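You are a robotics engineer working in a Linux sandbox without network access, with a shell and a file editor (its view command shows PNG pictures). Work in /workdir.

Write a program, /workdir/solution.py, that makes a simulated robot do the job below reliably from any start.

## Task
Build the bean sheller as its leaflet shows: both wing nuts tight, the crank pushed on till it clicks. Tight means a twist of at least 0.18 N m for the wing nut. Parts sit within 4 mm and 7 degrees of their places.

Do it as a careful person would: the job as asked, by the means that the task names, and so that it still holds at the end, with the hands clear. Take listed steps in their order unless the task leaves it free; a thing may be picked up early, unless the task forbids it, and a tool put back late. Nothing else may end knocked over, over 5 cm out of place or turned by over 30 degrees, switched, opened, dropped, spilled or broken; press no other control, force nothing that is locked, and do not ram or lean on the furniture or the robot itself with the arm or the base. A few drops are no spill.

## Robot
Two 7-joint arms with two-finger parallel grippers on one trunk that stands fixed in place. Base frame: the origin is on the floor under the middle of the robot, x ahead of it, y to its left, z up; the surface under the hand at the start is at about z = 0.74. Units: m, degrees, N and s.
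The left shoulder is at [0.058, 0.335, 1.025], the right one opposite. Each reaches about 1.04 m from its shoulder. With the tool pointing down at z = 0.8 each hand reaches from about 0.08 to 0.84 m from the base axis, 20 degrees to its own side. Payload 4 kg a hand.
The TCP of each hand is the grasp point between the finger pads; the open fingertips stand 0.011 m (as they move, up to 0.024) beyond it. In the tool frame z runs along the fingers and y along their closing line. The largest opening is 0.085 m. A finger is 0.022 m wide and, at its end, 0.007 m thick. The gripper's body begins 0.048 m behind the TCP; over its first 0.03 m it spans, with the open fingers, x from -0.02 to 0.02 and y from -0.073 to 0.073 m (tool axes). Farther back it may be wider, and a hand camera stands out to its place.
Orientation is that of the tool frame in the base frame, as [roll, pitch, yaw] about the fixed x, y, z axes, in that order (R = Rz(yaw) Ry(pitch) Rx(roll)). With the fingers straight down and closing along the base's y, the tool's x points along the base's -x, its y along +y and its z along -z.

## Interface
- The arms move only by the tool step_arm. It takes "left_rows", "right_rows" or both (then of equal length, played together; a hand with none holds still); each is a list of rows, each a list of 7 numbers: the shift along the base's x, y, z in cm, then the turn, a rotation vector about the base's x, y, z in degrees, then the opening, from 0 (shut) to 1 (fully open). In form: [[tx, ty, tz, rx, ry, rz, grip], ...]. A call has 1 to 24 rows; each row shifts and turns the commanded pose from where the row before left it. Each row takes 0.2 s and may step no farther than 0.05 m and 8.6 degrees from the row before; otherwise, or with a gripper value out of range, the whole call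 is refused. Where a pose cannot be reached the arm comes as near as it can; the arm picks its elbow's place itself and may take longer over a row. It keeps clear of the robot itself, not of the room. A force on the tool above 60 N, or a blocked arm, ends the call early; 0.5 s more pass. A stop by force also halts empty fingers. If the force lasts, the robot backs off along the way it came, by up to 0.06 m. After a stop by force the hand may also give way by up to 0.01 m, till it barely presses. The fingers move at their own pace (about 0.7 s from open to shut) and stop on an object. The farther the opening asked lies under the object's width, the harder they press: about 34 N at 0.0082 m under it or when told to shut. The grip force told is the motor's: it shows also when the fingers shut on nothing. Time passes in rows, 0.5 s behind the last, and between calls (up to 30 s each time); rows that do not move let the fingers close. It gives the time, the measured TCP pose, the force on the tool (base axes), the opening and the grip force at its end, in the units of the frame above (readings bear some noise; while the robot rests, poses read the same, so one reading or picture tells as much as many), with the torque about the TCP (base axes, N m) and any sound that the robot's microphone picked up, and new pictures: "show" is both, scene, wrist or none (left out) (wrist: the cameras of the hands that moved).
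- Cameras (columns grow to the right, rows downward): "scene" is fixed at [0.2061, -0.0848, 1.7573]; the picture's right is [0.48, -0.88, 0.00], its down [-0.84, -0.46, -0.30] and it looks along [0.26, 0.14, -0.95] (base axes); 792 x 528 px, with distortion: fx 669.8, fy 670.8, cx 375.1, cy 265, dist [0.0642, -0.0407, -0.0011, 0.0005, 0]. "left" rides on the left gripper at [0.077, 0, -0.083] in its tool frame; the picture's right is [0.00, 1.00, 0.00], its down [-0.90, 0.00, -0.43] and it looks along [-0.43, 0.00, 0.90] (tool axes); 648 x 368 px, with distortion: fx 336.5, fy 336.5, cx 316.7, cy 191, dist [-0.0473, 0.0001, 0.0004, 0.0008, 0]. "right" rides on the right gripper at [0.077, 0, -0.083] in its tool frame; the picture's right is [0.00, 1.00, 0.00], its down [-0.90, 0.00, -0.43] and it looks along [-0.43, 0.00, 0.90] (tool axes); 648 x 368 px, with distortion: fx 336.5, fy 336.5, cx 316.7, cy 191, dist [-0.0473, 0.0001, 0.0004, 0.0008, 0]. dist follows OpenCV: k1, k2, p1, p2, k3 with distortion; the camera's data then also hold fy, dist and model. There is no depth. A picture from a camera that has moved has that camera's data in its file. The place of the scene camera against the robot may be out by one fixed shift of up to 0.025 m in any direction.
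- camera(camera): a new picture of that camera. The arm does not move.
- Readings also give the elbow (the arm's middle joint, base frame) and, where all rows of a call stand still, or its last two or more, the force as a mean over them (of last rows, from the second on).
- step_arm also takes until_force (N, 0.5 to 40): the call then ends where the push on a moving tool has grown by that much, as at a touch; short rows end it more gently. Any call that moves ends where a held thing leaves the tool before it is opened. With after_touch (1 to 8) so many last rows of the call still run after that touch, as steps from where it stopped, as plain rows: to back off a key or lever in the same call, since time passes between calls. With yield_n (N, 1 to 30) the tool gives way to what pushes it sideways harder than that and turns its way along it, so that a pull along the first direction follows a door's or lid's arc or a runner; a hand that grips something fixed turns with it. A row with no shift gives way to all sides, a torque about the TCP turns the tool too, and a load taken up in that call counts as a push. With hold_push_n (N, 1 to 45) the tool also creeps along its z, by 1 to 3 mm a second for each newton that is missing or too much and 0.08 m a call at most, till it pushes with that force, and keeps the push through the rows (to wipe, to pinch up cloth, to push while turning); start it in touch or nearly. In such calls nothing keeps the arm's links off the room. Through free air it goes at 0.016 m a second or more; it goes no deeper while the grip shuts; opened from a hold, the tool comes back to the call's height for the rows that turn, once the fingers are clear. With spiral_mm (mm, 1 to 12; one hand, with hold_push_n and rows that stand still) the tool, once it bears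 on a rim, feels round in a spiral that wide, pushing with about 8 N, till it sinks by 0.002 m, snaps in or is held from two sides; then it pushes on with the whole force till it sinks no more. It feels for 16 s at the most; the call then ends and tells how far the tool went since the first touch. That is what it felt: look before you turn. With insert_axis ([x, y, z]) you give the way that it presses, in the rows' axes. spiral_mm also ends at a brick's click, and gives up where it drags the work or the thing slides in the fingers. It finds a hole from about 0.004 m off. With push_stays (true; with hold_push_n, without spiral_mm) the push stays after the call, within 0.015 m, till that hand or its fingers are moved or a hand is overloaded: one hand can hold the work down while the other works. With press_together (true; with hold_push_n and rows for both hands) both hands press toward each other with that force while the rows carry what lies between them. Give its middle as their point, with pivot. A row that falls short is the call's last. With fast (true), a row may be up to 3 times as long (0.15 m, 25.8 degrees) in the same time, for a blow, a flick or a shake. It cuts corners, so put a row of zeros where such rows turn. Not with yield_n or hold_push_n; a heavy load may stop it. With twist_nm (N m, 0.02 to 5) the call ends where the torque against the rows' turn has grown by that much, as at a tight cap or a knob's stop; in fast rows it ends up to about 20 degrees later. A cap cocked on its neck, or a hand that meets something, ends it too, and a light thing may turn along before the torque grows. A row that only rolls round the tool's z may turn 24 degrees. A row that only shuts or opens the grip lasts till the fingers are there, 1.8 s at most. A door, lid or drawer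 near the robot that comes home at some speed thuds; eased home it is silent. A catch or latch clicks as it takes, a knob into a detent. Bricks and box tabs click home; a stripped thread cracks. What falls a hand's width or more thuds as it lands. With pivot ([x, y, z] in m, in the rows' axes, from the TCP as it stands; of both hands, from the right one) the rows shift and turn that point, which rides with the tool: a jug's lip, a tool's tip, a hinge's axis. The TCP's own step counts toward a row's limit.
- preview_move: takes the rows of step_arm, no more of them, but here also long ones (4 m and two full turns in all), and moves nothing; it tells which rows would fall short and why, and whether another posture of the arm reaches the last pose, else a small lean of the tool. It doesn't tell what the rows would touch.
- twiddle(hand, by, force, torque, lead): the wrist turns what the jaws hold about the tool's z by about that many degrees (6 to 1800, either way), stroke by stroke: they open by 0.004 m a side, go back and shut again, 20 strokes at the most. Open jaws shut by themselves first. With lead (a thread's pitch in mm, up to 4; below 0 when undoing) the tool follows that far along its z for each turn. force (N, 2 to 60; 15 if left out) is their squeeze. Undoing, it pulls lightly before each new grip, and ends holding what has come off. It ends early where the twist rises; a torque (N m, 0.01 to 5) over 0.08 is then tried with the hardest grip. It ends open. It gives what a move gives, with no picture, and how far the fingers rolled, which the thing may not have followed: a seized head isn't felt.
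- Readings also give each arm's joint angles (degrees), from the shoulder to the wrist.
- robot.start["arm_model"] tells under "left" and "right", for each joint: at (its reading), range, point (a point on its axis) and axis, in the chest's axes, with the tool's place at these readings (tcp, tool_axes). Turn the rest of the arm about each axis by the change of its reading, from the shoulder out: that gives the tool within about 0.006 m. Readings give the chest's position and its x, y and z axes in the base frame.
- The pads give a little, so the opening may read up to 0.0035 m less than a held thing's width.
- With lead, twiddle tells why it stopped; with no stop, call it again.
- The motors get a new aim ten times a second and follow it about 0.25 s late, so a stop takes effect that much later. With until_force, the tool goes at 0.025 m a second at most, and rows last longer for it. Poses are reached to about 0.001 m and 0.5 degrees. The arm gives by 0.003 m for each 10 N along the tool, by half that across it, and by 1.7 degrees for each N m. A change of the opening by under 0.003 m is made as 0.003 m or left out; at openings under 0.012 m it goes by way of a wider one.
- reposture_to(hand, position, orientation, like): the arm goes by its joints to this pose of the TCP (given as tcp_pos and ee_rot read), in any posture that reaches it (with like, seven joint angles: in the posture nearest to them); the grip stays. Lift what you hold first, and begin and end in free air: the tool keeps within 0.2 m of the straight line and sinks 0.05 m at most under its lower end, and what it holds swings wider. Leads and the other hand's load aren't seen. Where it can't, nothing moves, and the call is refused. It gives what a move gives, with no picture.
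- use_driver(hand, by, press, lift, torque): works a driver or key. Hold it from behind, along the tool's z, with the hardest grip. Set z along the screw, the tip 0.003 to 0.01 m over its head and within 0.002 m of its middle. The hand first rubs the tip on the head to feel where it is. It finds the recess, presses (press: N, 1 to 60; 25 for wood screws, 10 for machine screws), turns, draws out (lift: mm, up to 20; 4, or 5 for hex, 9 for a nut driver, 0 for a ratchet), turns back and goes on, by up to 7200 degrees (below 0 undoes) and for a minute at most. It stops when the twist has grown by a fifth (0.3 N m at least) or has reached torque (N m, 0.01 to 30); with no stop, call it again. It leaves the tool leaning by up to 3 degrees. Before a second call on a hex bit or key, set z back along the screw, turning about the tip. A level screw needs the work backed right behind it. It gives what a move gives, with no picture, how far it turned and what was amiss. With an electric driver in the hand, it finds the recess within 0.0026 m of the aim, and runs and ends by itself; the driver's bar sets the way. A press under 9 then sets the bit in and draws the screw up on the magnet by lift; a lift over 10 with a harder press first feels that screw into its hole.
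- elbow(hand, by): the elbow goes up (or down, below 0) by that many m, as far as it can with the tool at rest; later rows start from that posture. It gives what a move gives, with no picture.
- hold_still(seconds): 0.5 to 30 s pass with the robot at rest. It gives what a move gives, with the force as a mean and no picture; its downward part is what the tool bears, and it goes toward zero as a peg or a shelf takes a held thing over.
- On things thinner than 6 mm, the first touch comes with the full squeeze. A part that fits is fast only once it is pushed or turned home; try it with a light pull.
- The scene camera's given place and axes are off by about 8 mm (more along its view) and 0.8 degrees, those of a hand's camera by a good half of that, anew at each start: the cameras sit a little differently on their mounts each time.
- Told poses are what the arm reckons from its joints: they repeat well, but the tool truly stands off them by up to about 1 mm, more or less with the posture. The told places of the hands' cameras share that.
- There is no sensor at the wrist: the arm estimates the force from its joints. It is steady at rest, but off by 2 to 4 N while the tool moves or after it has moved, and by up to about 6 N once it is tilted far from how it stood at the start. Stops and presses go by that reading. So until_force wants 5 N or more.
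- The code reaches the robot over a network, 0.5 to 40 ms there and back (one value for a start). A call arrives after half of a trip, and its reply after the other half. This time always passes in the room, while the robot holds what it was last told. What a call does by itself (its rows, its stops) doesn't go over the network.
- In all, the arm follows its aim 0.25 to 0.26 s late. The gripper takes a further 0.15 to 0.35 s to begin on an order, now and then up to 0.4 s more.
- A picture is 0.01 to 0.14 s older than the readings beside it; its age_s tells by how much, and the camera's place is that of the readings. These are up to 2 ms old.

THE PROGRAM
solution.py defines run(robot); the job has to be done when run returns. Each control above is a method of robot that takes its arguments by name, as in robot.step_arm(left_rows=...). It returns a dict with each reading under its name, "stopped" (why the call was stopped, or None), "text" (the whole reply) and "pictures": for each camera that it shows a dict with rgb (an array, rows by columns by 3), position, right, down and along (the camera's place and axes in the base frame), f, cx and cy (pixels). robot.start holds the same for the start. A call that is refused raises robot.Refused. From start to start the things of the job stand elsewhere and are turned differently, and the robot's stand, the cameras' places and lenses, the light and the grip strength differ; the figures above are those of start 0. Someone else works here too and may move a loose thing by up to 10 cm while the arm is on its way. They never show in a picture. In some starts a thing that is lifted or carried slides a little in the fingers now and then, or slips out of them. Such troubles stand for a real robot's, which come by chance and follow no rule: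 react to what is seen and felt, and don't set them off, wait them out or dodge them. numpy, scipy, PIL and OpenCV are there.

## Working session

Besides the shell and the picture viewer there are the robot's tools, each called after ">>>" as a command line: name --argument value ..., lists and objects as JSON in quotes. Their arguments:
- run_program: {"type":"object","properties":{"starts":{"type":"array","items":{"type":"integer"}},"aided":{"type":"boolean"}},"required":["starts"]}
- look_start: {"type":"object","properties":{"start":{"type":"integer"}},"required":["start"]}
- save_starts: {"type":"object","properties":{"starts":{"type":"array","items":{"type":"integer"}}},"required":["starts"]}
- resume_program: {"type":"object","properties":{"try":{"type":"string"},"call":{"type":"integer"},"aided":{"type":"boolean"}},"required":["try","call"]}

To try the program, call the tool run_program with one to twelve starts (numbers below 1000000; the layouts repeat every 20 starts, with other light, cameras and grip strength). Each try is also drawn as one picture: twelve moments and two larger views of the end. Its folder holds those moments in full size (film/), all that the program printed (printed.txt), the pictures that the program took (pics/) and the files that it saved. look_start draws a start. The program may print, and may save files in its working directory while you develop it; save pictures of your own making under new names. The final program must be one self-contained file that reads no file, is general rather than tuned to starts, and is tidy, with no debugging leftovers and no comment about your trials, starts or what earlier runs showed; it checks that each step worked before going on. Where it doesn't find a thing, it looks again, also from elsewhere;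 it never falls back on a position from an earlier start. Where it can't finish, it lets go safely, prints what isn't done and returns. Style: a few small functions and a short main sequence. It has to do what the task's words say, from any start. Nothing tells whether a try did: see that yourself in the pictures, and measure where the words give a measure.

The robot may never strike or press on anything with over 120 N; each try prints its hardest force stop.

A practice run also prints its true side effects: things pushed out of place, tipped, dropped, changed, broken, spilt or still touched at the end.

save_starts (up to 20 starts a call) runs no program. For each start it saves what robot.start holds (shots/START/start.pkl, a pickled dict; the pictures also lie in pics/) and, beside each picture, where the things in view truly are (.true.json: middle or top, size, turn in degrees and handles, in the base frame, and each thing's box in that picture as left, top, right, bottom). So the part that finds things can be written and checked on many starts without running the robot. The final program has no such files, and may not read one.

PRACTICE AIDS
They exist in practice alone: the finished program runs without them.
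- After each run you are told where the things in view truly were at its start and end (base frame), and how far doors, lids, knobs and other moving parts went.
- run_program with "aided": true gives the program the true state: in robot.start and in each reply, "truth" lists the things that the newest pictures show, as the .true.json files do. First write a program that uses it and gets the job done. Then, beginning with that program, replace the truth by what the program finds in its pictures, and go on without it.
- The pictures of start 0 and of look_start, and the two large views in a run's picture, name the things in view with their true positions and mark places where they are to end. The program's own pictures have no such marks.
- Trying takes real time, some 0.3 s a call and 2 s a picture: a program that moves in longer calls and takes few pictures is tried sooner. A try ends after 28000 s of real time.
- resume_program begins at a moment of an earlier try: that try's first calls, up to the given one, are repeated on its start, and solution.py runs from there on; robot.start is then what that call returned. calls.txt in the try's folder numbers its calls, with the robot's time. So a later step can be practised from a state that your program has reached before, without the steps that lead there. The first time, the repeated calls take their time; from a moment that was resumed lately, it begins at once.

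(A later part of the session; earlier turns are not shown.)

```bash
cd /workdir/dev; cat src/30_view* src/35_find*
```

```text
# ---------------------------------------------------------------- pictures and edge fitting

DIRECTIONS = np.array([(np.cos(a), np.sin(a)) for a in np.arange(8) * np.pi / 8], np.float32)


class View:
    """One picture of a hand camera, freed of lens distortion, with the poses of the camera and of the tool."""

    def __init__(self, picture, tool, mount, opening):
        self.tool, self.mount, self.fingers = tool, mount, fingers(round(opening))
        self.K = np.array([[picture["f"], 0, picture["cx"]], [0, picture.get("fy", picture["f"]), picture["cy"]], [0, 0, 1]])
        self.height, self.width = picture["rgb"].shape[:2]
        dist = np.array(picture.get("dist", np.zeros(5)), float)
        maps = cv2.initUndistortRectifyMap(self.K, dist, None, self.K, (self.width, self.height), cv2.CV_32FC1)
        self.rgb = cv2.remap(np.ascontiguousarray(picture["rgb"]), *maps, cv2.INTER_CUBIC, borderMode=cv2.BORDER_REPLICATE)

    @property
    def camera(self):
        return self.tool @ self.mount

    @property
    def blockers(self):
        return [(self.fingers, self.tool)]

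    @cached_property
    def contrast(self):
        """Brightness and two colour differences, on a scale where shade counts about as much as light."""
        r, g, b = cv2.split(np.sqrt(cv2.GaussianBlur(self.rgb.astype(np.float32), (0, 0), 0.6) + 8) * 20)
        colour = cv2.GaussianBlur(cv2.merge([(r - g) * 1.6, ((r + g) / 2 - b) * 1.4]), (0, 0), 0.5)
        return np.dstack([(r + g + b) / 3, colour])

    @cached_property
    def edge_maps(self):
        """For each of the directions, how much more than its surroundings each pixel looks like an edge across it."""
        gx, gy = (cv2.Sobel(self.contrast, cv2.CV_32F, *order, scale=1 / 8) for order in ((1, 0), (0, 1)))
        xx, xy, yy = (np.einsum("ijk,ijk->ij", a, b) for a, b in ((gx, gx), (gx, gy), (gy, gy)))
        total = xx + yy + 1e-6
        strength = total / (total + 3 + 4 * np.median(total))
        maps = [((xx * c * c + 2 * xy * c * s + yy * s * s) / total) ** 4 * strength for c, s in DIRECTIONS]
        return np.array([cv2.GaussianBlur(m, (0, 0), 0.8) - 0.6 * cv2.blur(m, (13, 13)) for m in maps])

    @cached_property
    def soft_edge_maps(self):
        return np.array([cv2.GaussianBlur(layer, (0, 0), 2) for layer in self.edge_maps])

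    @cached_property
    def tints(self):
        """How much each pixel has each tint, from -1 to 1, judged against the bare wood round it."""
        plain = self.outline([(BOARD, pose())]) > self.outline([(BASE, pose()), (EASEL, pose((150, -20, TABLE))), *self.blockers])
        r, g, b = cv2.split(np.log(cv2.GaussianBlur(self.rgb.astype(np.float32), (0, 0), 0.8) + 6))
        colour = cv2.merge([r - g, g - b, (r + g + b) / 3])
        small, plain = colour[2::4, 2::4], plain[2::4, 2::4]
        wood = np.median(small[plain], axis=0) if plain.sum() > 200 else np.float32([0.12, 0.15, 4.8])
        for _ in range(4):
            bare = plain & (np.abs(small - wood)[..., :2].sum(2) < 0.12)
            change = cv2.GaussianBlur(np.dstack([small - wood, np.ones_like(small[..., 0])]) * bare[..., None], (0, 0), 6)
            wood = wood + change[..., :3] / (change[..., 3:] + 0.1)
        red, yellow, light = cv2.split(colour - cv2.resize(wood, (self.width, self.height)))
        grey = np.minimum((-red - yellow - 0.14) / 0.08, (red + 0.38) / 0.08)
        tints = {"red": (red - 0.3) / 0.15, "green": (-red - 0.35) / 0.1, "yellow": (yellow - 0.17) / 0.1, "steel": grey,
                 "white": np.minimum(grey, light / 0.15), "black": np.minimum(grey, (-light - 0.1) / 0.15)}
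        return {name: np.clip(value, -1, 1) for name, value in tints.items()}

    def outline(self, solids):
        """A mask of the pixels that the solids cover."""
        mask = np.zeros((self.height, self.width), np.uint8)
        for shape, T in solids:
            ahead = apply(inv(self.camera) @ T, shape.corners)[:, 2] > 10
            pixels = np.clip(self.project(apply(T, shape.corners)) * 16, -2 ** 18, 2 ** 18).astype(np.int32)
            for corners, front in zip(np.split(pixels, shape.starts), np.split(ahead, shape.starts)):
                if front.any():
                    cv2.fillConvexPoly(mask, cv2.convexHull(corners[front]), 1, shift=4)
        return mask

    def gather(self, maps, layers, points, shifts):
        """The values of the maps' layers at the points: a row for each point and a column for each shift of it."""
        q, moves = apply(inv(self.camera), points).astype(np.float32), (shifts @ self.camera[:3, :3]).astype(np.float32)
        depth = np.maximum(q[:, 2:] + moves[:, 2], 1)
        u, v = ((q[:, k:k + 1] + moves[:, k]) / depth * float(self.K[k, k]) + float(self.K[k, 2]) for k in (0, 1))
        v = np.clip(v, 0, self.height - 1) + np.float32(layers * self.height).reshape(-1, 1)
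        return cv2.remap(maps.reshape(-1, self.width), u, v, cv2.INTER_LINEAR) if len(points) else u

    def project(self, points):
        q = apply(inv(self.camera), points)
        return q[..., :2] / np.maximum(q[..., 2:], 1) * np.diag(self.K)[:2] + self.K[:2, 2]

    def rays(self, pixels):
        flat = (np.asarray(pixels, float) - self.K[:2, 2]) / np.diag(self.K)[:2]
        return unit(np.insert(flat, 2, 1, axis=-1) @ self.camera[:3, :3].T)

    def on_level(self, pixels, z):
        eye, rays = self.camera[:3, 3], self.rays(pixels)
        return eye + rays * ((z - eye[2]) / np.minimum(rays[..., 2:], -1e-3))

    def covers(self, pixels, margin=4):
        return np.all((pixels > margin) & (pixels < (self.width - 1 - margin, self.height - 1 - margin)), axis=-1)

    def edge_points(self, shape, T, others=(), crude=False):
        """The points and tangents of the shape's edges that this view should show."""
        eye = self.camera[:3, 3]
        local_eye, rows = apply(inv(T), eye), shape.lines
        facing = np.einsum("nkj,nj->nk", rows[:, 6:12].reshape(-1, 2, 3), unit(local_eye - rows[:, :3]))
        rows = rows[np.where(rows[:, 12] > 0, facing[:, 0] * facing[:, 1] < 0, facing.max(1) > 0.05)]
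        rows = rows[self.covers(self.project(apply(T, rows[:, :3])))]
        rows = rows[~shape.hides(rows[:, :3], local_eye)]
        points, tangents = apply(T, rows[:, :3]), rows[:, 3:6] @ T[:3, :3].T
        for other, place in [] if crude else [*others, *self.blockers]:
            sight, centre = unit(points - eye), apply(place, other.centre) - eye
            near = np.flatnonzero(np.linalg.norm(np.cross(sight, centre), axis=1) < other.radius)
            hidden = near[other.hides(apply(inv(place), points[near]), apply(inv(place), eye))]
            points, tangents = np.delete(points, hidden, 0), np.delete(tangents, hidden, 0)
        return points, tangents

    def shows(self, shape, T, others):
        """Whether most of the shape would be in plain sight at T."""
        whole = self.covers(self.project(apply(T, shape.corners))).all()
        return whole and len(self.edge_points(shape, T, others)[0]) > 0.7 * len(self.edge_points(shape, T, crude=True)[0])

    def across(self, points, tangents):
        """Pixels, edge normals in the picture, and the gradients of the pixel offset along these by the points."""
        pixels = self.project(points)
        along = unit(self.project(points + 0.1 * tangents) - pixels)
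        normals = np.c_[-along[:, 1], along[:, 0]]
        q = apply(inv(self.camera), points)
        scaled = normals * np.diag(self.K)[:2] / q[:, 2:]
        return pixels, normals, np.c_[scaled, -np.sum(scaled * q[:, :2], 1) / q[:, 2]] @ self.camera[:3, :3].T

    def shift_scores(self, points, tangents, reach):
        """How well these edges lie on the picture's, for each shift in the picture by up to so many pixels."""
        pixels, normals, _ = self.across(points, tangents)
        padded, total = np.pad(self.edge_maps, ((0, 0), (reach, reach), (reach, reach))), np.zeros((2 * reach + 1,) * 2)
        for (x, y), direction in zip(np.round(pixels).astype(int), np.abs(normals @ DIRECTIONS.T).argmax(1)):
            total += padded[direction, y:y + 2 * reach + 1, x:x + 2 * reach + 1]
        return total

    def find_edges(self, pixels, normals, reach):
        """How far along each normal the best edge lies (pixels), and its strength from 0 to 1."""
        steps = np.arange(-reach - 1, reach + 1.01, 0.5)
        grid = (pixels[:, None] + normals[:, None] * steps[:, None]).astype(np.float32)
        side = np.c_[normals[:, 1], -normals[:, 0]][:, None].astype(np.float32)
        profile = sum(cv2.remap(self.contrast, grid + side * s, None, cv2.INTER_LINEAR, borderMode=cv2.BORDER_REPLICATE)
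                      for s in (-1, 0, 1)) / 3
        slope = np.linalg.norm(profile[:, 2:] - profile[:, :-2], axis=2)
        before, here, after = slope[:, :-2], slope[:, 1:-1], slope[:, 2:]
        strength = here ** 2 / (here ** 2 + 6 ** 2) * ((here >= before) & (here >= after))
        i = np.arange(len(pixels)), np.argmax(strength * np.exp(-0.5 * (steps[2:-2] / (0.7 * reach)) ** 2), axis=1)
        bend = np.minimum(before[i] - 2 * here[i] + after[i], -1e-6)
        return steps[2:-2][i[1]] + np.clip(0.25 * (before[i] - after[i]) / bend, -0.25, 0.25), strength[i]


def edge_terms(view, points, tangents, reach):
    """Points, gradients, pixel offsets and robust weights of the edges found near the given ones."""
    if not len(points):
        return points, points, np.zeros(0), np.zeros(0)
    pixels, normals, gradients = view.across(points, tangents)
    offsets, strength = view.find_edges(pixels, normals, reach)
    return points, gradients, offsets, strength / (1 + (offsets / (0.4 * reach)) ** 2) ** 2


def twist_rows(points, gradients, origin):
    return np.c_[gradients, np.cross(points - origin, gradients)]


def spread(mm, degrees):
    """The stiffness of a prior with these standard deviations (one, or one for each axis)."""
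    return 1 / np.r_[np.broadcast_to(mm, 3), np.radians(np.broadcast_to(degrees, 3))] ** 2


def fit(shape, T, views, others=(), reaches=(6, 6, 4, 4, 3, 2, 2, 2), prior=spread(30, 60), pivot=np.zeros(3)):
    """The pose near T at which the shape's edges lie on those in the views, and the share of them that do."""
    anchor = T = T @ pose(pivot)
    for k, reach in enumerate(reaches):
        if k % 2 == 0:
            seen, seen_at = [view.edge_points(shape, T @ pose(-pivot), others) for view in views], T
        moved = T @ inv(seen_at)
        terms = [edge_terms(view, apply(moved, p), t @ moved[:3, :3].T, reach) for view, (p, t) in zip(views, seen)]
        points, gradients, offsets, weights = map(np.concatenate, zip(*terms))
        J = twist_rows(points, gradients, T[:3, 3])
        JW = J.T * weights * 0.5
        T = twisted(T, np.linalg.solve(JW @ J + np.diag(prior), JW @ offsets + prior * offset(T, anchor)))
    return T @ pose(-pivot), weights.sum() / (len(weights) + 10)


def support(shape, T, views, others=(), shifts=None):
    """How clearly the views show the shape's edges at T; or, more loosely, at each shift of T."""
    total, count = 0, 12
    for view in views:
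        points, tangents = view.edge_points(shape, T, others)
        directions = np.abs(view.across(points, tangents)[1] @ DIRECTIONS.T).argmax(1)
        maps, moves = (view.edge_maps, np.zeros((1, 3))) if shifts is None else (view.soft_edge_maps, shifts)
        total, count = total + view.gather(maps, directions, points, moves).sum(0), count + len(points)
    return (total[0] if shifts is None else total) / count


def locate(shape, trials, shifts, views, others, prior, pivot=np.zeros(3), doubt=0.012):
    """The best fit from the trial poses and their shifts, with its support.

    The first trial is the expected pose; each mm from it counts against a fit by doubt.
    """
    scores = np.array([support(shape, T, views, others, shifts) for T in trials]) - doubt / 3 * np.linalg.norm(shifts, axis=1)
    starts = [trials[0], *(shifted(trials[k], shifts[scores[k].argmax()]) for k in np.argsort(-scores.max(1))[:3])]
    fits = [fit(shape, T, views, others, (5, 4, 3, 3, 2, 2), prior, pivot)[0] for T in starts]
    supports = np.array([support(shape, T, views, others) for T in fits])
    best = np.argmax(supports - [doubt * np.linalg.norm(apply(T - trials[0], shape.corners), axis=1).mean() for T in fits])
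    return fits[best], supports[best]


def shift_terms(views, shape, poses, reach):
    """Like edge_terms for each view, but from the one shift in the picture that suits all these views best."""
    edges = [view.edge_points(shape, T) for view, T in zip(views, poses)]
    scores = sum(view.shift_scores(*seen, reach) for view, seen in zip(views, edges))
    shift = np.array(np.unravel_index(scores.argmax(), scores.shape))[::-1] - reach
    across = [view.across(*seen) for view, seen in zip(views, edges)]
    return [(points, gradients, normals @ shift, np.full(len(points), 0.3)) for (points, _), (_, normals, gradients) in zip(edges, across)]


def calibrate(T, views, reaches=(40, 12, 8, 6, 5, 4, 4, 3, 3, 3, 2, 2, 2, 2)):
    """Fits the base, near T, together with the mount of the camera that took the views; corrects that mount in place."""
    mount, anchor, nominal = views[0].mount, T, views[0].mount.copy()
    stiffness = np.r_[spread((30, 30, 5), (0.05, 0.05, 5)), spread(5, 0.6)]
    for reach in reaches:
        if reach > 6:
            base = [shift_terms([view], BASE, [T], reach)[0] for view in views]
            tips = [shift_terms(views, pad, [view.tool for view in views], reach) for pad in OPEN_PADS]
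        else:
            base = [edge_terms(view, *view.edge_points(BASE, T), reach) for view in views]
            tips = [[edge_terms(view, *view.edge_points(pad, view.tool), reach) for view in views] for pad in OPEN_PADS]
        H, g = np.diag(stiffness), stiffness * np.r_[offset(T, anchor), offset(mount, nominal)]
        for terms in [base, *tips]:
            for view, (points, gradients, offsets, weights) in zip(views, terms):
                by_camera = twist_rows(points, gradients, view.camera[:3, 3]) @ np.kron(np.eye(2), view.tool[:3, :3])
                J = np.c_[twist_rows(points, gradients, T[:3, 3]) * (terms is base), -by_camera]
                JW = J.T * weights * (0.2 if terms is base else 0.4 / len(views))
                H, g = H + JW @ J, g + JW @ offsets
        step = np.linalg.solve(H, g)
        T, mount[:] = twisted(T, step[:6]), twisted(mount, step[6:])
    return T, np.concatenate([weights for *_, weights in base]).mean()


# ---------------------------------------------------------------- finding parts

def grid(*spans):
    return np.stack(np.meshgrid(*spans, indexing="ij"), -1).reshape(-1, len(spans))


def smooth(image, sigma):
    for _ in range(2):
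        image = cv2.blur(image, (1 + 2 * round(1.2 * sigma),) * 2)
    return image


def mat_depth(points):
    """How far inside the mat's rim the points lie, along x and along y."""
    return np.minimum(points[..., :2] - (MAT_X[0], MAT_Y[0]), (MAT_X[1], MAT_Y[1]) - points[..., :2])


def upright(up):
    """The least turn that takes this direction to the vertical."""
    return turn(np.cross(up, Z) + 1e-9 * X, np.degrees(np.arccos(np.clip(up[2], -1, 1))))


def resting(kind, R, point, level):
    """The pose with the middle of the tinted pieces over the point and the lowest corner on the level."""
    return pose(np.r_[(point - R @ kind.patch.centre)[:2], level - (kind.shape.corners @ R[2]).min()], R)


def resting_poses(kind, point):
    """Each way that the part may lie near the point: flat (with its levels) or leaning on the mat's rim."""
    depth, reach = mat_depth(point), min(kind.shape.radius, 30)
    levels = [TABLE] * int(depth.min() < reach) + sorted({MAT, MAT + kind.perch}) * int(depth.min() > -reach)
    levels += [0] * int(BASE.distance(np.r_[point[:2], -1][None])[0] < 0)
    rim = np.eye(3)[depth.argmin()] * np.sign(point[depth.argmin()])
    leans = [turn(np.cross(Z, rim), np.degrees(np.arctan(9 / kind.shape.radius)))] * int(abs(depth.min()) < 0.8 * kind.shape.radius)
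    for up in kind.rests:
        period = 360 / sum(T[:3, :3] @ up @ up > 0.99 for T in kind.alike)
        for yaw in np.linspace(0, period, round(period / np.clip(280 / kind.shape.radius, 5, 15)), endpoint=False):
            R = turn(Z, yaw) @ upright(up)
            yield resting(kind, R, point, 0), levels, False
            yield from ((resting(kind, lean @ R, point, 0), [TABLE + 1], True) for lean in leans)


FLAT, LEANING, ANYHOW = spread((10, 10, 0.5), (0.7, 0.7, 20)), spread((10, 10, 3), (8, 8, 20)), spread(10, 15)


class Search:
    """Looks for one kind of part in some views, leaving out what known things cover."""

    def __init__(self, kind, views, known):
        self.kind, self.views, self.known, self.maps = kind, views, known, {}
        self.free = [1 - cv2.dilate(view.outline(known + view.blockers), np.ones((3, 3), np.uint8)) for view in views]
        for free in self.free:
            free[[0, -1]] = 0
        self.tint = [view.tints[kind.tint] * free for view, free in zip(views, self.free)]

    def edges(self, k, sigma):
        if (k, sigma) not in self.maps:
            layers = np.array([smooth(layer, sigma) for layer in self.views[k].edge_maps])
            self.maps[k, sigma] = (layers * (1 + sigma / 2) - 0.08) * self.free[k]
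        return self.maps[k, sigma]

    def seeds(self, middle, reach):
        """Points within reach of the middle that have the part's tint in all views, the likeliest first."""
        kind, size = self.kind, np.prod(self.kind.patch.high - self.kind.patch.low) ** (1 / 3)
        heights = {round(apply(resting(kind, upright(up), X, level), kind.patch.centre)[2] / 10) * 10
                   for up in kind.rests for level in (TABLE, MAT + kind.perch)}
        cells = grid(*(np.arange(-r, r + 1, 5.0) + m for m, r in zip(middle, reach)), sorted(heights))
        votes, seen = np.zeros(len(cells)), np.full(len(cells), 0.7)
        for view, tint, free in zip(self.views, self.tint, self.free):
            pixels = view.project(cells)
            inside = view.covers(pixels)
            x, y = pixels[inside].astype(int).T
            blur = 0.25 * size * view.K[0, 0] / (view.camera[2, 3] + 40)
            free = np.float32(free * view.outline([(BOARD, pose())]))
            tinted = np.maximum(tint, 0)
            core, halo, weight, edgy = (smooth(image, blur * k)[y, x]
                                        for image, k in ((tinted * free, 1), (tinted, 3), (free, 1), (view.edge_maps.max(0), 2)))
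            votes[inside] += np.sqrt(np.maximum(core - 0.8 * halo, 0) * np.clip(edgy / 0.1, 0, 1))
            seen[inside] += weight * 0.8 + 0.2
        votes /= seen
        while votes.max() > 0.2:
            seed = peak = cells[votes.argmax()]
            for _ in range(3):
                near = np.linalg.norm(cells - seed, axis=1) < kind.patch.radius
                seed = np.average(cells[near], axis=0, weights=votes[near] ** 4)
            votes[np.linalg.norm((cells - peak)[:, :2], axis=1) < 0.7 * size + 8] = 0
            yield seed

    def best_views(self, point, count=4):
        """The indices of the views that show the point most freely and closely."""
        near = point + grid((-1, 0, 1), (-1, 0, 1), (0,)) * 0.6 * self.kind.patch.radius
        worth = [view.gather(np.float32(free), np.zeros(9), near, np.zeros((1, 3))).mean() ** 2 / np.linalg.norm(view.camera[:3, 3] - point)
                 for view, free in zip(self.views, self.free)]
        return [k for k in np.argsort(worth)[::-1][:count] if worth[k] > 0.15 * max(worth)]

    def evidence(self, T, chosen, shifts=np.zeros((1, 3)), most=400, blur=0):
        """For each shift of T, the sums of the edges' and the tint's evidence; and the most that either could be."""
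        sums, full, centre = np.zeros((2, len(shifts))), np.full(2, 1e-6), apply(T, self.kind.patch.centre)
        for k in chosen:
            view = self.views[k]
            scale = view.K[0, 0] / np.linalg.norm(view.camera[:3, 3] - centre)
            points, tangents = view.edge_points(self.kind.shape, T, crude=True)
            step = 1 + len(points) // most
            directions = np.abs(view.across(points[::step], tangents[::step])[1] @ DIRECTIONS.T).argmax(1)
            sums[0] += view.gather(self.edges(k, round(blur * 336 / (view.camera[2, 3] + 40))), directions, points[::step], shifts).sum(0) * step * self.kind.shape.spacing * scale
            stride = max(2, round(scale * self.kind.patch.radius / (0.4 * np.sqrt(most))))
            inside = view.on_level(np.argwhere(view.outline([(self.kind.patch, T)])[::stride, ::stride])[:, ::-1] * stride, centre[2])
            sums[1] += view.gather(self.tint[k], np.zeros(len(inside)), inside, shifts).sum(0) * stride ** 2 / scale / 16
            full += len(points) * self.kind.shape.spacing * scale, len(inside) * stride ** 2 / scale / 16
        return sums, full

    def place(self, seed, reach=None):
        """The pose near the seed that suits the views best, its score, and how well edges and tint agree with it."""
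        kind, chosen = self.kind, self.best_views(seed)
        span = np.arange(-1, 1.01, 1 / 7) * (reach or np.clip(0.5 * kind.shape.radius, 10, 24))
        trials = []
        for T, levels, leaning in resting_poses(kind, seed):
            shifts = grid(levels, span, span)[:, ::-1]
            scores = self.evidence(T, chosen[:3], shifts, 120, 0.3 * (span[1] - span[0]))[0].sum(0)
            trials += [(row.max(), shifted(T, moves[row.argmax()]), leaning)
                       for row, moves in zip(np.split(scores, len(levels)), np.split(shifts, len(levels)))]
        results = [self.settle(T, chosen, LEANING if leaning else FLAT) for _, T, leaning in sorted(trials, key=lambda trial: -trial[0])[:8]]
        best = max(results, key=lambda result: result[0])
        return max(best, self.settle(best[1], chosen, ANYHOW), key=lambda result: result[0])

    def settle(self, T, chosen, prior):
        T = fit(self.kind.shape, T, [self.views[k] for k in chosen], self.known, (6, 4, 3, 3, 2, 2), prior)[0]
        sums, full = self.evidence(T, chosen)
        return sums.sum() * (1 if prior is FLAT else 0.95), T, sums[:, 0] / full


def find_leaflet(views):
    """The leaflet's pose and the share of its edges that the views bear out."""
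    search, fits = Search(LEAFLET, views, [(BASE, pose())]), []
    trials = [pose((170, 20, TABLE), turn(Z, yaw)) for yaw in range(-14, 15, 2)]
    shifts = grid(np.arange(-120, 121, 4), np.arange(-51, 52, 3), [0])[:, (1, 0, 2)]
    scores = np.array([search.evidence(T, range(len(views)), shifts, 150, 1.5)[0].T @ (1, 0.2) for T in trials])
    for _ in range(8):
        k, i = np.unravel_index(scores.argmax(), scores.shape)
        fits.append(fit(SHEET, shifted(trials[k], shifts[i]), views, prior=spread((10, 10, 0.3), (0.1, 1, 5))))
        scores[:, np.abs(shifts[:, 1] - shifts[i, 1]) < 9] = -np.inf
    return max(fits, key=lambda result: result[1])
```

```bash
cd /workdir/dev; cat src/40_kin* src/50_arm* src/60_bench*
```

```text
# ---------------------------------------------------------------- arm kinematics

SWINGS = np.arange(-84, 85, 6)


def spin(axis, angles):
    """Rotation matrices about the axis 1 (y) or 2 (z) for an array of angles in radians."""
    i, j = (2, 0) if axis == 1 else (0, 1)
    R = np.zeros(np.shape(angles) + (3, 3))
    R[..., axis, axis], R[..., i, i], R[..., j, j] = 1, np.cos(angles), np.cos(angles)
    R[..., j, i], R[..., i, j] = np.sin(angles), -np.sin(angles)
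    return R


class Chain:
    """An arm with a ball shoulder, an elbow and a ball wrist, taken from the robot's own description.

    frame is the pose of the robot's base on the bench, as this arm reckons it.
    """

    def __init__(self, model, chest):
        T, points, axes = pose(np.array(chest) * 1000), [], []
        for angle, point, axis in zip(model["at"], np.array(model["point"]) * 1000, model["axis"]):
            points.append(apply(T, point))
            axes.append(T[:3, :3] @ axis)
            T = T @ pose(point - turn(axis, -angle) @ point, turn(axis, -angle))
        self.points, self.axes = np.array(points), np.round(axes)
        self.home = T @ pose(np.array(model["tcp"]) * 1000, Rotation.from_matrix(np.array(model["tool_axes"]).T).as_matrix())
        self.limits, self.signs = np.array(model["range"]), self.axes.sum(1)
        self.shoulder = np.r_[points[0][:2], points[1][2]]
        self.upper, self.fore, self.hand = np.diff([points[1][2], points[3][2], points[5][2], self.home[2, 3]])
        self.frame = pose(-np.array(FIRST_GUESS))

    def forward(self, joints):
        """The tool's pose, and a point on each joint's axis with that axis."""
        T, points, axes = self.frame, [], []
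        for angle, point, axis in zip(joints, self.points, self.axes):
            points.append(apply(T, point))
            axes.append(T[:3, :3] @ axis)
            R = turn(axis, angle)
            T = T @ pose(point - R @ point, R)
        return T @ self.home, np.array(points), np.array(axes)

    def follow(self, joints, target, steps=4):
        """The joint angles at the target, reached with the least joint motion."""
        for k in range(steps + 2):
            T, points, axes = self.forward(joints)
            J = np.r_[np.cross(axes, T[:3, 3] - points).T / 1000, axes.T]
            twist = offset(T, target) * np.repeat([0.001, 1], 3) / max(1, steps - k)
            joints = joints + np.degrees(J.T @ np.linalg.solve(J @ J.T + 1e-5 * np.eye(6), twist))
        return joints

    def postures(self, T):
        """Rough joint angles and elbow places that bring the tool to T, for a fixed fan of elbow swings; None out of reach."""
        T = inv(self.frame) @ T
        span = T[:3, 3] - self.hand * T[:3, 2] - self.shoulder
        length = np.linalg.norm(span)
        along = (length ** 2 + self.upper ** 2 - self.fore ** 2) / (2 * length)
        if abs(along) >= self.upper:
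            return None
        side = unit(np.cross(Z, span))
        swing = np.radians(SWINGS)[:, None]
        upper = unit(span) * along + np.sqrt(self.upper ** 2 - along ** 2) * (np.cos(swing) * np.cross(unit(span), side) + np.sin(swing) * side)

        def aim(v):
            return np.arctan2(v[:, 1], v[:, 0]), np.arccos(np.clip(unit(v)[:, 2], -1, 1))

        a1, a2 = aim(upper)
        R = spin(2, a1) @ spin(1, a2)
        a3, a4 = aim(np.einsum("nji,nj->ni", R, span - upper))
        R = (R @ spin(2, a3) @ spin(1, a4)).transpose(0, 2, 1) @ T[:3, :3] @ self.home[:3, :3].T
        a5, a6 = aim(R[:, :, 2])
        q = np.degrees([a1, a2, a3, a4, a5, a6, np.arctan2(R[:, 2, 1], -R[:, 2, 0])]).T
        q = np.r_[q, q * (1, -1, 1, 1, 1, 1, 1) + (180, 0, 180, 0, 0, 0, 0)]
        q = np.r_[q, q * (1, 1, 1, 1, 1, -1, 1) + (0, 0, 0, 0, 180, 0, 180)]
        return (q * self.signs + 180) % 360 - 180, apply(self.frame, self.shoulder + np.tile(upper, (4, 1)))

    def slack(self, joints):
        """How far the joint nearest to an end of its range is from it."""
        return np.minimum(joints - self.limits[:, 0], self.limits[:, 1] - joints).min(-1)


# ---------------------------------------------------------------- moving an arm

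class Snag(Exception):
    """A step did not work."""


def hand_at(T, opening):
    return [(fingers(round(opening)), T), (HAND, T)]


def links(shoulder, elbows, wrist, tool):
    """Points along the upper arm, the forearm and the wrist, for each elbow place."""
    t = np.linspace(0, 1, 6)[1:, None, None]
    return np.concatenate([shoulder + t * (elbows - shoulder), elbows + t * (wrist - elbows),
                           wrist + t[:2] * (tool - wrist) + 0 * elbows])


class Arm:
    """One arm with its hand and camera. While it has a load, hold is that part's pose in the tool's frame."""

    def __init__(self, bench, name):
        self.bench, self.robot, self.name = bench, bench.robot, name
        self.side = 1 if name == "left" else -1
        self.chain = Chain(bench.robot.start["arm_model"][name], bench.robot.start["chest position"])
        self.mount, self.opening, self.load, self.hold = CAMERA.copy(), WIDEST, None, None

    def read(self, what):
        return np.array(self.bench.reading[f"{self.name}_{what}"])

    @property
    def tool(self):
        return self.chain.frame @ pose(self.read("tcp_pos") * 1000, Rotation.from_euler("xyz", self.read("ee_rot"), degrees=True).as_matrix())

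    @property
    def joints(self):
        return self.read("joint angles")

    @property
    def width(self):
        return float(self.read("gripper_width")) * 1000

    @property
    def force(self):
        return self.chain.frame[:3, :3] @ self.read("ft_force")

    @property
    def carried(self):
        return self.tool @ self.hold

    @property
    def pinching(self):
        return self.width > self.opening + 1.7

    @property
    def other(self):
        return next(arm for arm in self.bench.arms if arm is not self)

    @property
    def home(self):
        return self.chain.frame @ pose((330, self.side * 370, 1080), turn(Z, -self.side * 20) @ DOWN)

    def body(self, T):
        """The hand, with what it holds, at the tool pose T."""
        return hand_at(T, self.width) + ([(self.load.kind.shape, T @ self.hold)] if self.load else [])

    def look(self):
        return View(self.robot.camera(camera=self.name)["pictures"][self.name], self.tool, self.mount, self.width)

    def play(self, twists, **options):
        """Plays a row for each twist; tells why it was stopped, if it was."""
        to_base = self.chain.frame[:3, :3].T
        rows = [np.r_[to_base @ twist[:3] / 10, np.degrees(to_base @ twist[3:]), self.opening / WIDEST].tolist() for twist in twists]
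        for first in range(0, len(rows), 24):
            self.bench.reading = self.robot.step_arm(**{f"{self.name}_rows": rows[first:first + 24]}, **options)
            if self.load and not self.pinching:
                raise Snag(f"the {self.load.kind.name} has left the fingers")
            if self.bench.reading["stopped"]:
                return self.bench.reading["stopped"]
        return None

    def step(self, target, mm=40, degrees=8, **options):
        """Goes straight to the target by at most so much a row; tells why it was stopped, if it was."""
        distance, angle = apart(self.tool, target)
        count = int(np.ceil(max(distance / mm, angle / degrees, 1)))
        return self.play([offset(self.tool, target) / count] * count + [np.zeros(6)], **options)

    def carry(self, goal, mm, **options):
        return self.step(goal @ inv(self.hold), mm, **options)

    def move(self, target, mm=30, **options):
        for _ in range(3):
            if stopped := self.step(target, mm, **options):
                raise Snag(stopped)
            if apart(self.tool, target)[0] < 4:
                return
        raise Snag(f"the {self.name} hand fell short")

    def relax(self):
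        """Gives way to whatever presses on the tool."""
        for _ in range(3):
            if np.linalg.norm(self.force) > 7:
                self.play([np.r_[self.force * 0.15, 0, 0, 0], np.zeros(6)])

    def settle(self, target):
        """Takes up what the joints' play has left of the way to the target."""
        for _ in range(4):
            if np.any(np.array(apart(self.tool, target)) > (0.2, 0.15)):
                self.move(target)

    def grip(self, opening):
        self.opening = float(np.clip(opening, 0, WIDEST))
        self.play([np.zeros(6)])

    def reposture(self, target, joints, splits=3):
        T = inv(self.chain.frame) @ target
        try:
            self.bench.reading = self.robot.reposture_to(hand=self.name, position=(T[:3, 3] / 1000).tolist(), like=joints.tolist(),
                                                         orientation=Rotation.from_matrix(T[:3, :3]).as_euler("xyz", degrees=True).tolist())
        except self.robot.Refused as refusal:
            if not splits:
                raise Snag(str(refusal)) from None
            halfway = (self.joints + joints) / 2
            self.reposture(self.chain.forward(halfway)[0], halfway, splits - 1)
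            return self.reposture(target, joints, splits - 1)
        if self.bench.reading["stopped"]:
            raise Snag(self.bench.reading["stopped"])

    def link_room(self, elbows, T):
        """The gap between the arm's links and the room or the other arm at its home, for each elbow place."""
        points = links(apply(self.chain.frame, self.chain.shoulder), elbows, backed(T, self.chain.hand)[:3, 3], T[:3, 3])
        other = np.array([backed(self.other.home, by)[:3, 3] for by in range(0, 401, 80)])
        gaps = [np.linalg.norm(points[:, :, None] - other, axis=3).min(2) - 70]
        gaps += [shape.distance(apply(inv(place), points.reshape(-1, 3))).reshape(points.shape[:2]) for shape, place in self.bench.large()]
        return np.min(gaps, axis=(0, 1)) - 65

    def reach(self, poses):
        """The cost of the best posture that serves for all these poses, and its joint angles at the first of them."""
        cost, first = np.tile((SWINGS / 50) ** 2, 4), None
        for T in poses:
            if (fan := self.chain.postures(T)) is None:
                return np.inf, None
            q, elbows = fan
            first = q if first is None else first
            margins = np.c_[(self.chain.slack(q) - 5) / 20, (q[:, 3] - 16) / 25, (np.abs(q[:, 5]) - 8) / 20, self.link_room(elbows, T) / 40]
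            cost = cost + (4 * np.maximum(0, 1 - margins) ** 2).sum(1) / len(poses)
            cost[(margins.min(1) < 0) | (np.abs(q - first).max(1) > 120)] = np.inf
        cost = cost + np.abs(first - self.joints) @ (1, 1, 1, 1, 2, 2, 0.5) / 400
        return cost.min(), first[np.argmin(cost)] if np.isfinite(cost.min()) else None

    def clear_swing(self, start, end, solids, gap):
        """Whether the hand and the links stay clear while the joints turn evenly from start to end."""
        for joints in np.linspace(start, end, 3 + int(np.abs(end - start).max() / 3))[1:-1]:
            T, points, _ = self.chain.forward(joints)
            if clearance(self.body(T), solids, gap) < gap or self.link_room(points[3:4], T)[0] < -10:
                return False
        return True

    def raised(self, T, joints, solids):
        """Poses above T that are well clear of the solids, with their heights and joint angles; drawn in where out of reach."""
        start = T
        for height in (0, 25, 50, 80, 115, 155, 200, 250):
            T = shifted(T, Z * (start[2, 3] + height - T[2, 3]))
            span = backed(T, self.chain.hand)[:3, 3] - apply(self.chain.frame, self.chain.shoulder)
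            T = shifted(T, -unit(span * (1, 1, 0)) * max(0, np.linalg.norm(span) - 0.987 * (self.chain.upper + self.chain.fore)) * (height > 25))
            joints = self.chain.follow(joints, T)
            if self.chain.slack(joints) < 2 or apart(self.chain.forward(joints)[0], T)[0] > 1:
                return
            if height and clearance(hand_at(T, self.width), solids, 0.1) < -1.5:
                return
            if clearance(self.body(T), solids, 14) >= 14:
                yield height, T, joints

    def route(self, target, joints):
        """The lowest clear way to the target: up, across by the joints, down; above all loose parts if it can be."""
        solids = self.bench.solids()
        ways = sorted(itertools.product(self.raised(self.tool, self.joints, solids), self.raised(target, joints, solids)),
                      key=lambda way: way[0][0] + way[1][0] + max(way[0][0], way[1][0]))
        for obstacles in (self.bench.halos() + solids, solids):
            for (_, up, q0), (_, over, q1) in ways:
                if self.clear_swing(q0, q1, obstacles, 13):
                    return up, over, q1
        return None

    def travel(self, target, joints=None):
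        joints = self.reach([target])[1] if joints is None else joints
        if joints is None or not (way := self.route(target, joints)):
            raise Snag(f"no clear way for the {self.name} hand")
        up, over, joints = way
        if apart(target, self.home)[0] > 1:
            self.other.park()
        if apart(self.tool, up)[0] > 1:
            self.move(up)
        self.reposture(over, joints)
        if apart(self.tool, target)[0] > 3:
            self.move(target)

    def look_at(self, point, distance, yaw=0, lean=0):
        """A view of the point from about that distance and side, or as near to that as the arm can get."""
        changes = itertools.product((0, 40, -40, 90), (0, 20, -20, 45, -45), (0, -12, 12, -25))
        for further, swung, leant in sorted(changes, key=lambda c: abs(c[0]) / 2 + abs(c[1]) + 1.5 * abs(c[2])):
            R = turn(Z, yaw + swung) @ turn(Y, lean + leant) @ DOWN
            T = pose(point - R @ (CAMERA[:3, 3] + (distance + further) * unit(np.array([-0.33, 0, 0.94]))), R)
            cost, joints = self.reach([T])
            if cost < 7 and clearance(self.body(T), self.bench.solids(), 15) >= 15 and self.route(T, joints):
                self.travel(T, joints)
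                return self.look()
        raise Snag(f"the {self.name} hand cannot get a view")

    def park(self):
        if apart(self.tool, self.home)[0] > 8:
            self.travel(self.home)


# ---------------------------------------------------------------- keeping track of the bench

BASE_VIEWS = [((10, 10, 40), 290, -20, 20), ((10, 10, 40), 290, -75, -12), ((10, 10, 40), 290, 35, -12)]
SIDE_VIEWS = [((-110, 290, 0), 330, 0, 15), ((110, 300, 0), 330, 0, 5), ((-150, 60, 0), 330, -30, 10),
              ((0, 300, 0), 330, 50, -5), ((110, 280, 0), 300, -40, -5)]
SEEN = 0.11


class Part:
    """A part, its pose, and the seat that it has been put in, if any."""

    def __init__(self, kind, T):
        self.kind, self.T, self.seat = kind, T, None

    @property
    def centre(self):
        return apply(self.T, self.kind.shape.centre)


def levelled(kind, T):
    """T, with a round part rolled about its axis till its X axis is level, or square to the mat if it stands upright."""
    if kind.round_about is None:
        return T
    axis = T[:3, :3] @ kind.round_about
    level = unit(np.cross(axis, Z if abs(axis[2]) < 0.97 else Y))
    return pose(T[:3, 3], np.c_[level, np.cross(level, axis), axis] @ [X, np.cross(X, kind.round_about), kind.round_about])


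class Bench:
    """What is known of the things on the table."""

    def __init__(self, robot):
        self.robot, self.reading = robot, robot.start
        self.arms = [Arm(self, "left"), Arm(self, "right")]
        self.leaflet, self.parts = pose((135, 20, TABLE)), []

    def loose(self, kind=None):
        held = [arm.load for arm in self.arms]
        return [part for part in self.parts if not part.seat and part not in held and kind in (None, part.kind)]

    def missing(self):
        return list((Counter(KIT) - Counter(part.kind for part in self.parts)).elements())

    def large(self):
        return [(ROOM, pose()), (BOARD, pose()), (EASEL, self.leaflet)]

    def things(self, but=None):
        skip = [but, *(arm.load for arm in self.arms)]
        return [(part.kind.shape, part.T) for part in self.parts if part not in skip]

    def fixtures(self, but=None):
        """The base and the parts in their seats."""
        return [(BASE, pose()), *((part.kind.shape, part.T) for part in self.parts if part.seat and part is not but)]

    def solids(self, but=None):
        return [(BASE, pose()), *self.things(but), *self.large(), (STANDS, pose())]

    def halos(self):
        """The room that loose parts may take up if someone has moved them."""
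        tops = [(part.centre[:2], apply(part.T, part.kind.shape.corners)[:, 2].max()) for part in self.loose()]
        return [(HALO, pose((*at, top))) for at, top in tops] + [(UNSEEN, pose())] * bool(self.missing())

    def views(self, arm, spots):
        """The views of these spots on the arm's side that it can get."""
        views = []
        for (x, y, z), distance, yaw, lean in spots:
            with suppress(Snag):
                views.append(arm.look_at(np.array([x, y * arm.side, z]), distance, yaw * arm.side, lean))
        return views

    def find_base(self):
        """Moves both arms' idea of the bench roughly onto the largest green patch."""
        for spot in ((0, 0, 0), (-60, 120, 0), (-60, -120, 0)):
            view = self.arms[0].look_at(np.array(spot), 400, 0, 10)
            r, g, b = cv2.split(view.rgb.astype(float))
            green = cv2.morphologyEx(np.uint8((g > 1.25 * r) & (g > b)), cv2.MORPH_OPEN, np.ones((3, 3)))
            count, labels, stats, _ = cv2.connectedComponentsWithStats(green)
            if count > 1:
                points = view.on_level(np.argwhere(labels == 1 + stats[1:, 4].argmax())[:, ::-1], 0)
                low, high = np.percentile(points, (1, 99), axis=0)
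                if np.all(high[:2] - low[:2] > 130):
                    for arm in self.arms:
                        arm.chain.frame = shifted(arm.chain.frame, (BASE.centre - (low + high) / 2) * (1, 1, 0))
                    return
        raise Snag("the sheller's base is not in sight")

    def align(self, arm):
        """Ties the arm and its camera exactly to the base; gives the views that it took."""
        for spots in (BASE_VIEWS, [(point, distance - 40, yaw + 15, lean) for point, distance, yaw, lean in BASE_VIEWS]):
            arm.mount[:] = CAMERA
            if len(views := self.views(arm, spots)) > 1:
                T, share = calibrate(pose(), views)
                note("align", arm.name, T[:3, 3], share)  # dev
                if share > 0.3:
                    arm.chain.frame = inv(T) @ arm.chain.frame
                    for view in views:
                        view.tool = inv(T) @ view.tool
                    return views
        raise Snag(f"the {arm.name} camera cannot make out the base")

    def survey(self):
        """Finds the base, the leaflet and the parts."""
        for arm in self.arms:
            arm.grip(WIDEST)
        self.find_base()
        views = [view for arm in self.arms for view in self.align(arm) + self.views(arm, SIDE_VIEWS)]
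        leaflet, share = find_leaflet(views)
        note("leaflet", leaflet[:3, 3], share)  # dev
        self.leaflet = leaflet if share > 0.3 else self.leaflet
        self.search(views)

    def search(self, views, on_base=False):
        """Looks for the missing parts in the views."""
        for kind in self.missing():
            search = Search(kind, views, [(EASEL, self.leaflet), *self.things(), *[(BASE, pose())] * (not on_base)])
            results = []
            for seed in itertools.islice(search.seeds((30, 0), (280, 540)), 8):
                results.append(search.place(seed))
                if np.all(results[-1][2] > (0.17, 0.2)):
                    break
            if results := [result for result in results if result[2][0] > SEEN]:
                self.parts.append(Part(kind, levelled(kind, max(results, key=lambda result: result[0])[1])))
                note("found", kind.name, show(self.parts[-1].T), max(results, key=lambda result: result[0])[2])  # dev

    def check(self, part, T, views, prior):
        """The part's pose near T as the views show it, and how well its edges agree."""
        search = Search(part.kind, views, self.things(part))
        if not (chosen := search.best_views(apply(T, part.kind.patch.centre))):
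            return T, 0
        _, T, (edges, _) = search.settle(T, chosen, prior)
        return T, edges

    def review(self, views):
        """Forgets the loose parts that the views no longer show in their places, and looks for all that are missing."""
        for part in self.loose():
            showing = [view for view in views if view.shows(part.kind.shape, part.T, self.things(part))]
            if showing and self.check(part, part.T, showing, FLAT)[1] < SEEN:
                note("gone", part.kind.name)  # dev
                self.parts.remove(part)
        self.search(views)

    def look_around(self, point):
        """Brings the loose parts up to date near the point, and everywhere if some are still missing then."""
        near = self.arms[int(point[1] < 0)]
        x, y = np.clip(point[0], -170, 150), abs(point[1])
        rounds = [[(near, [((x, y, 0), 300, yaw, lean) for yaw, lean in ((0, 10), (-50, -5), (50, -5))])],
                  [(arm, BASE_VIEWS + SIDE_VIEWS) for arm in (near, near.other)]]
        for looks in rounds:
            for arm in self.arms:
                arm.grip(WIDEST)
            views = [view for arm, spots in looks for view in self.views(arm, spots)]
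            self.review(views)
            self.search(views, on_base=True)
            if not self.missing():
                return
```

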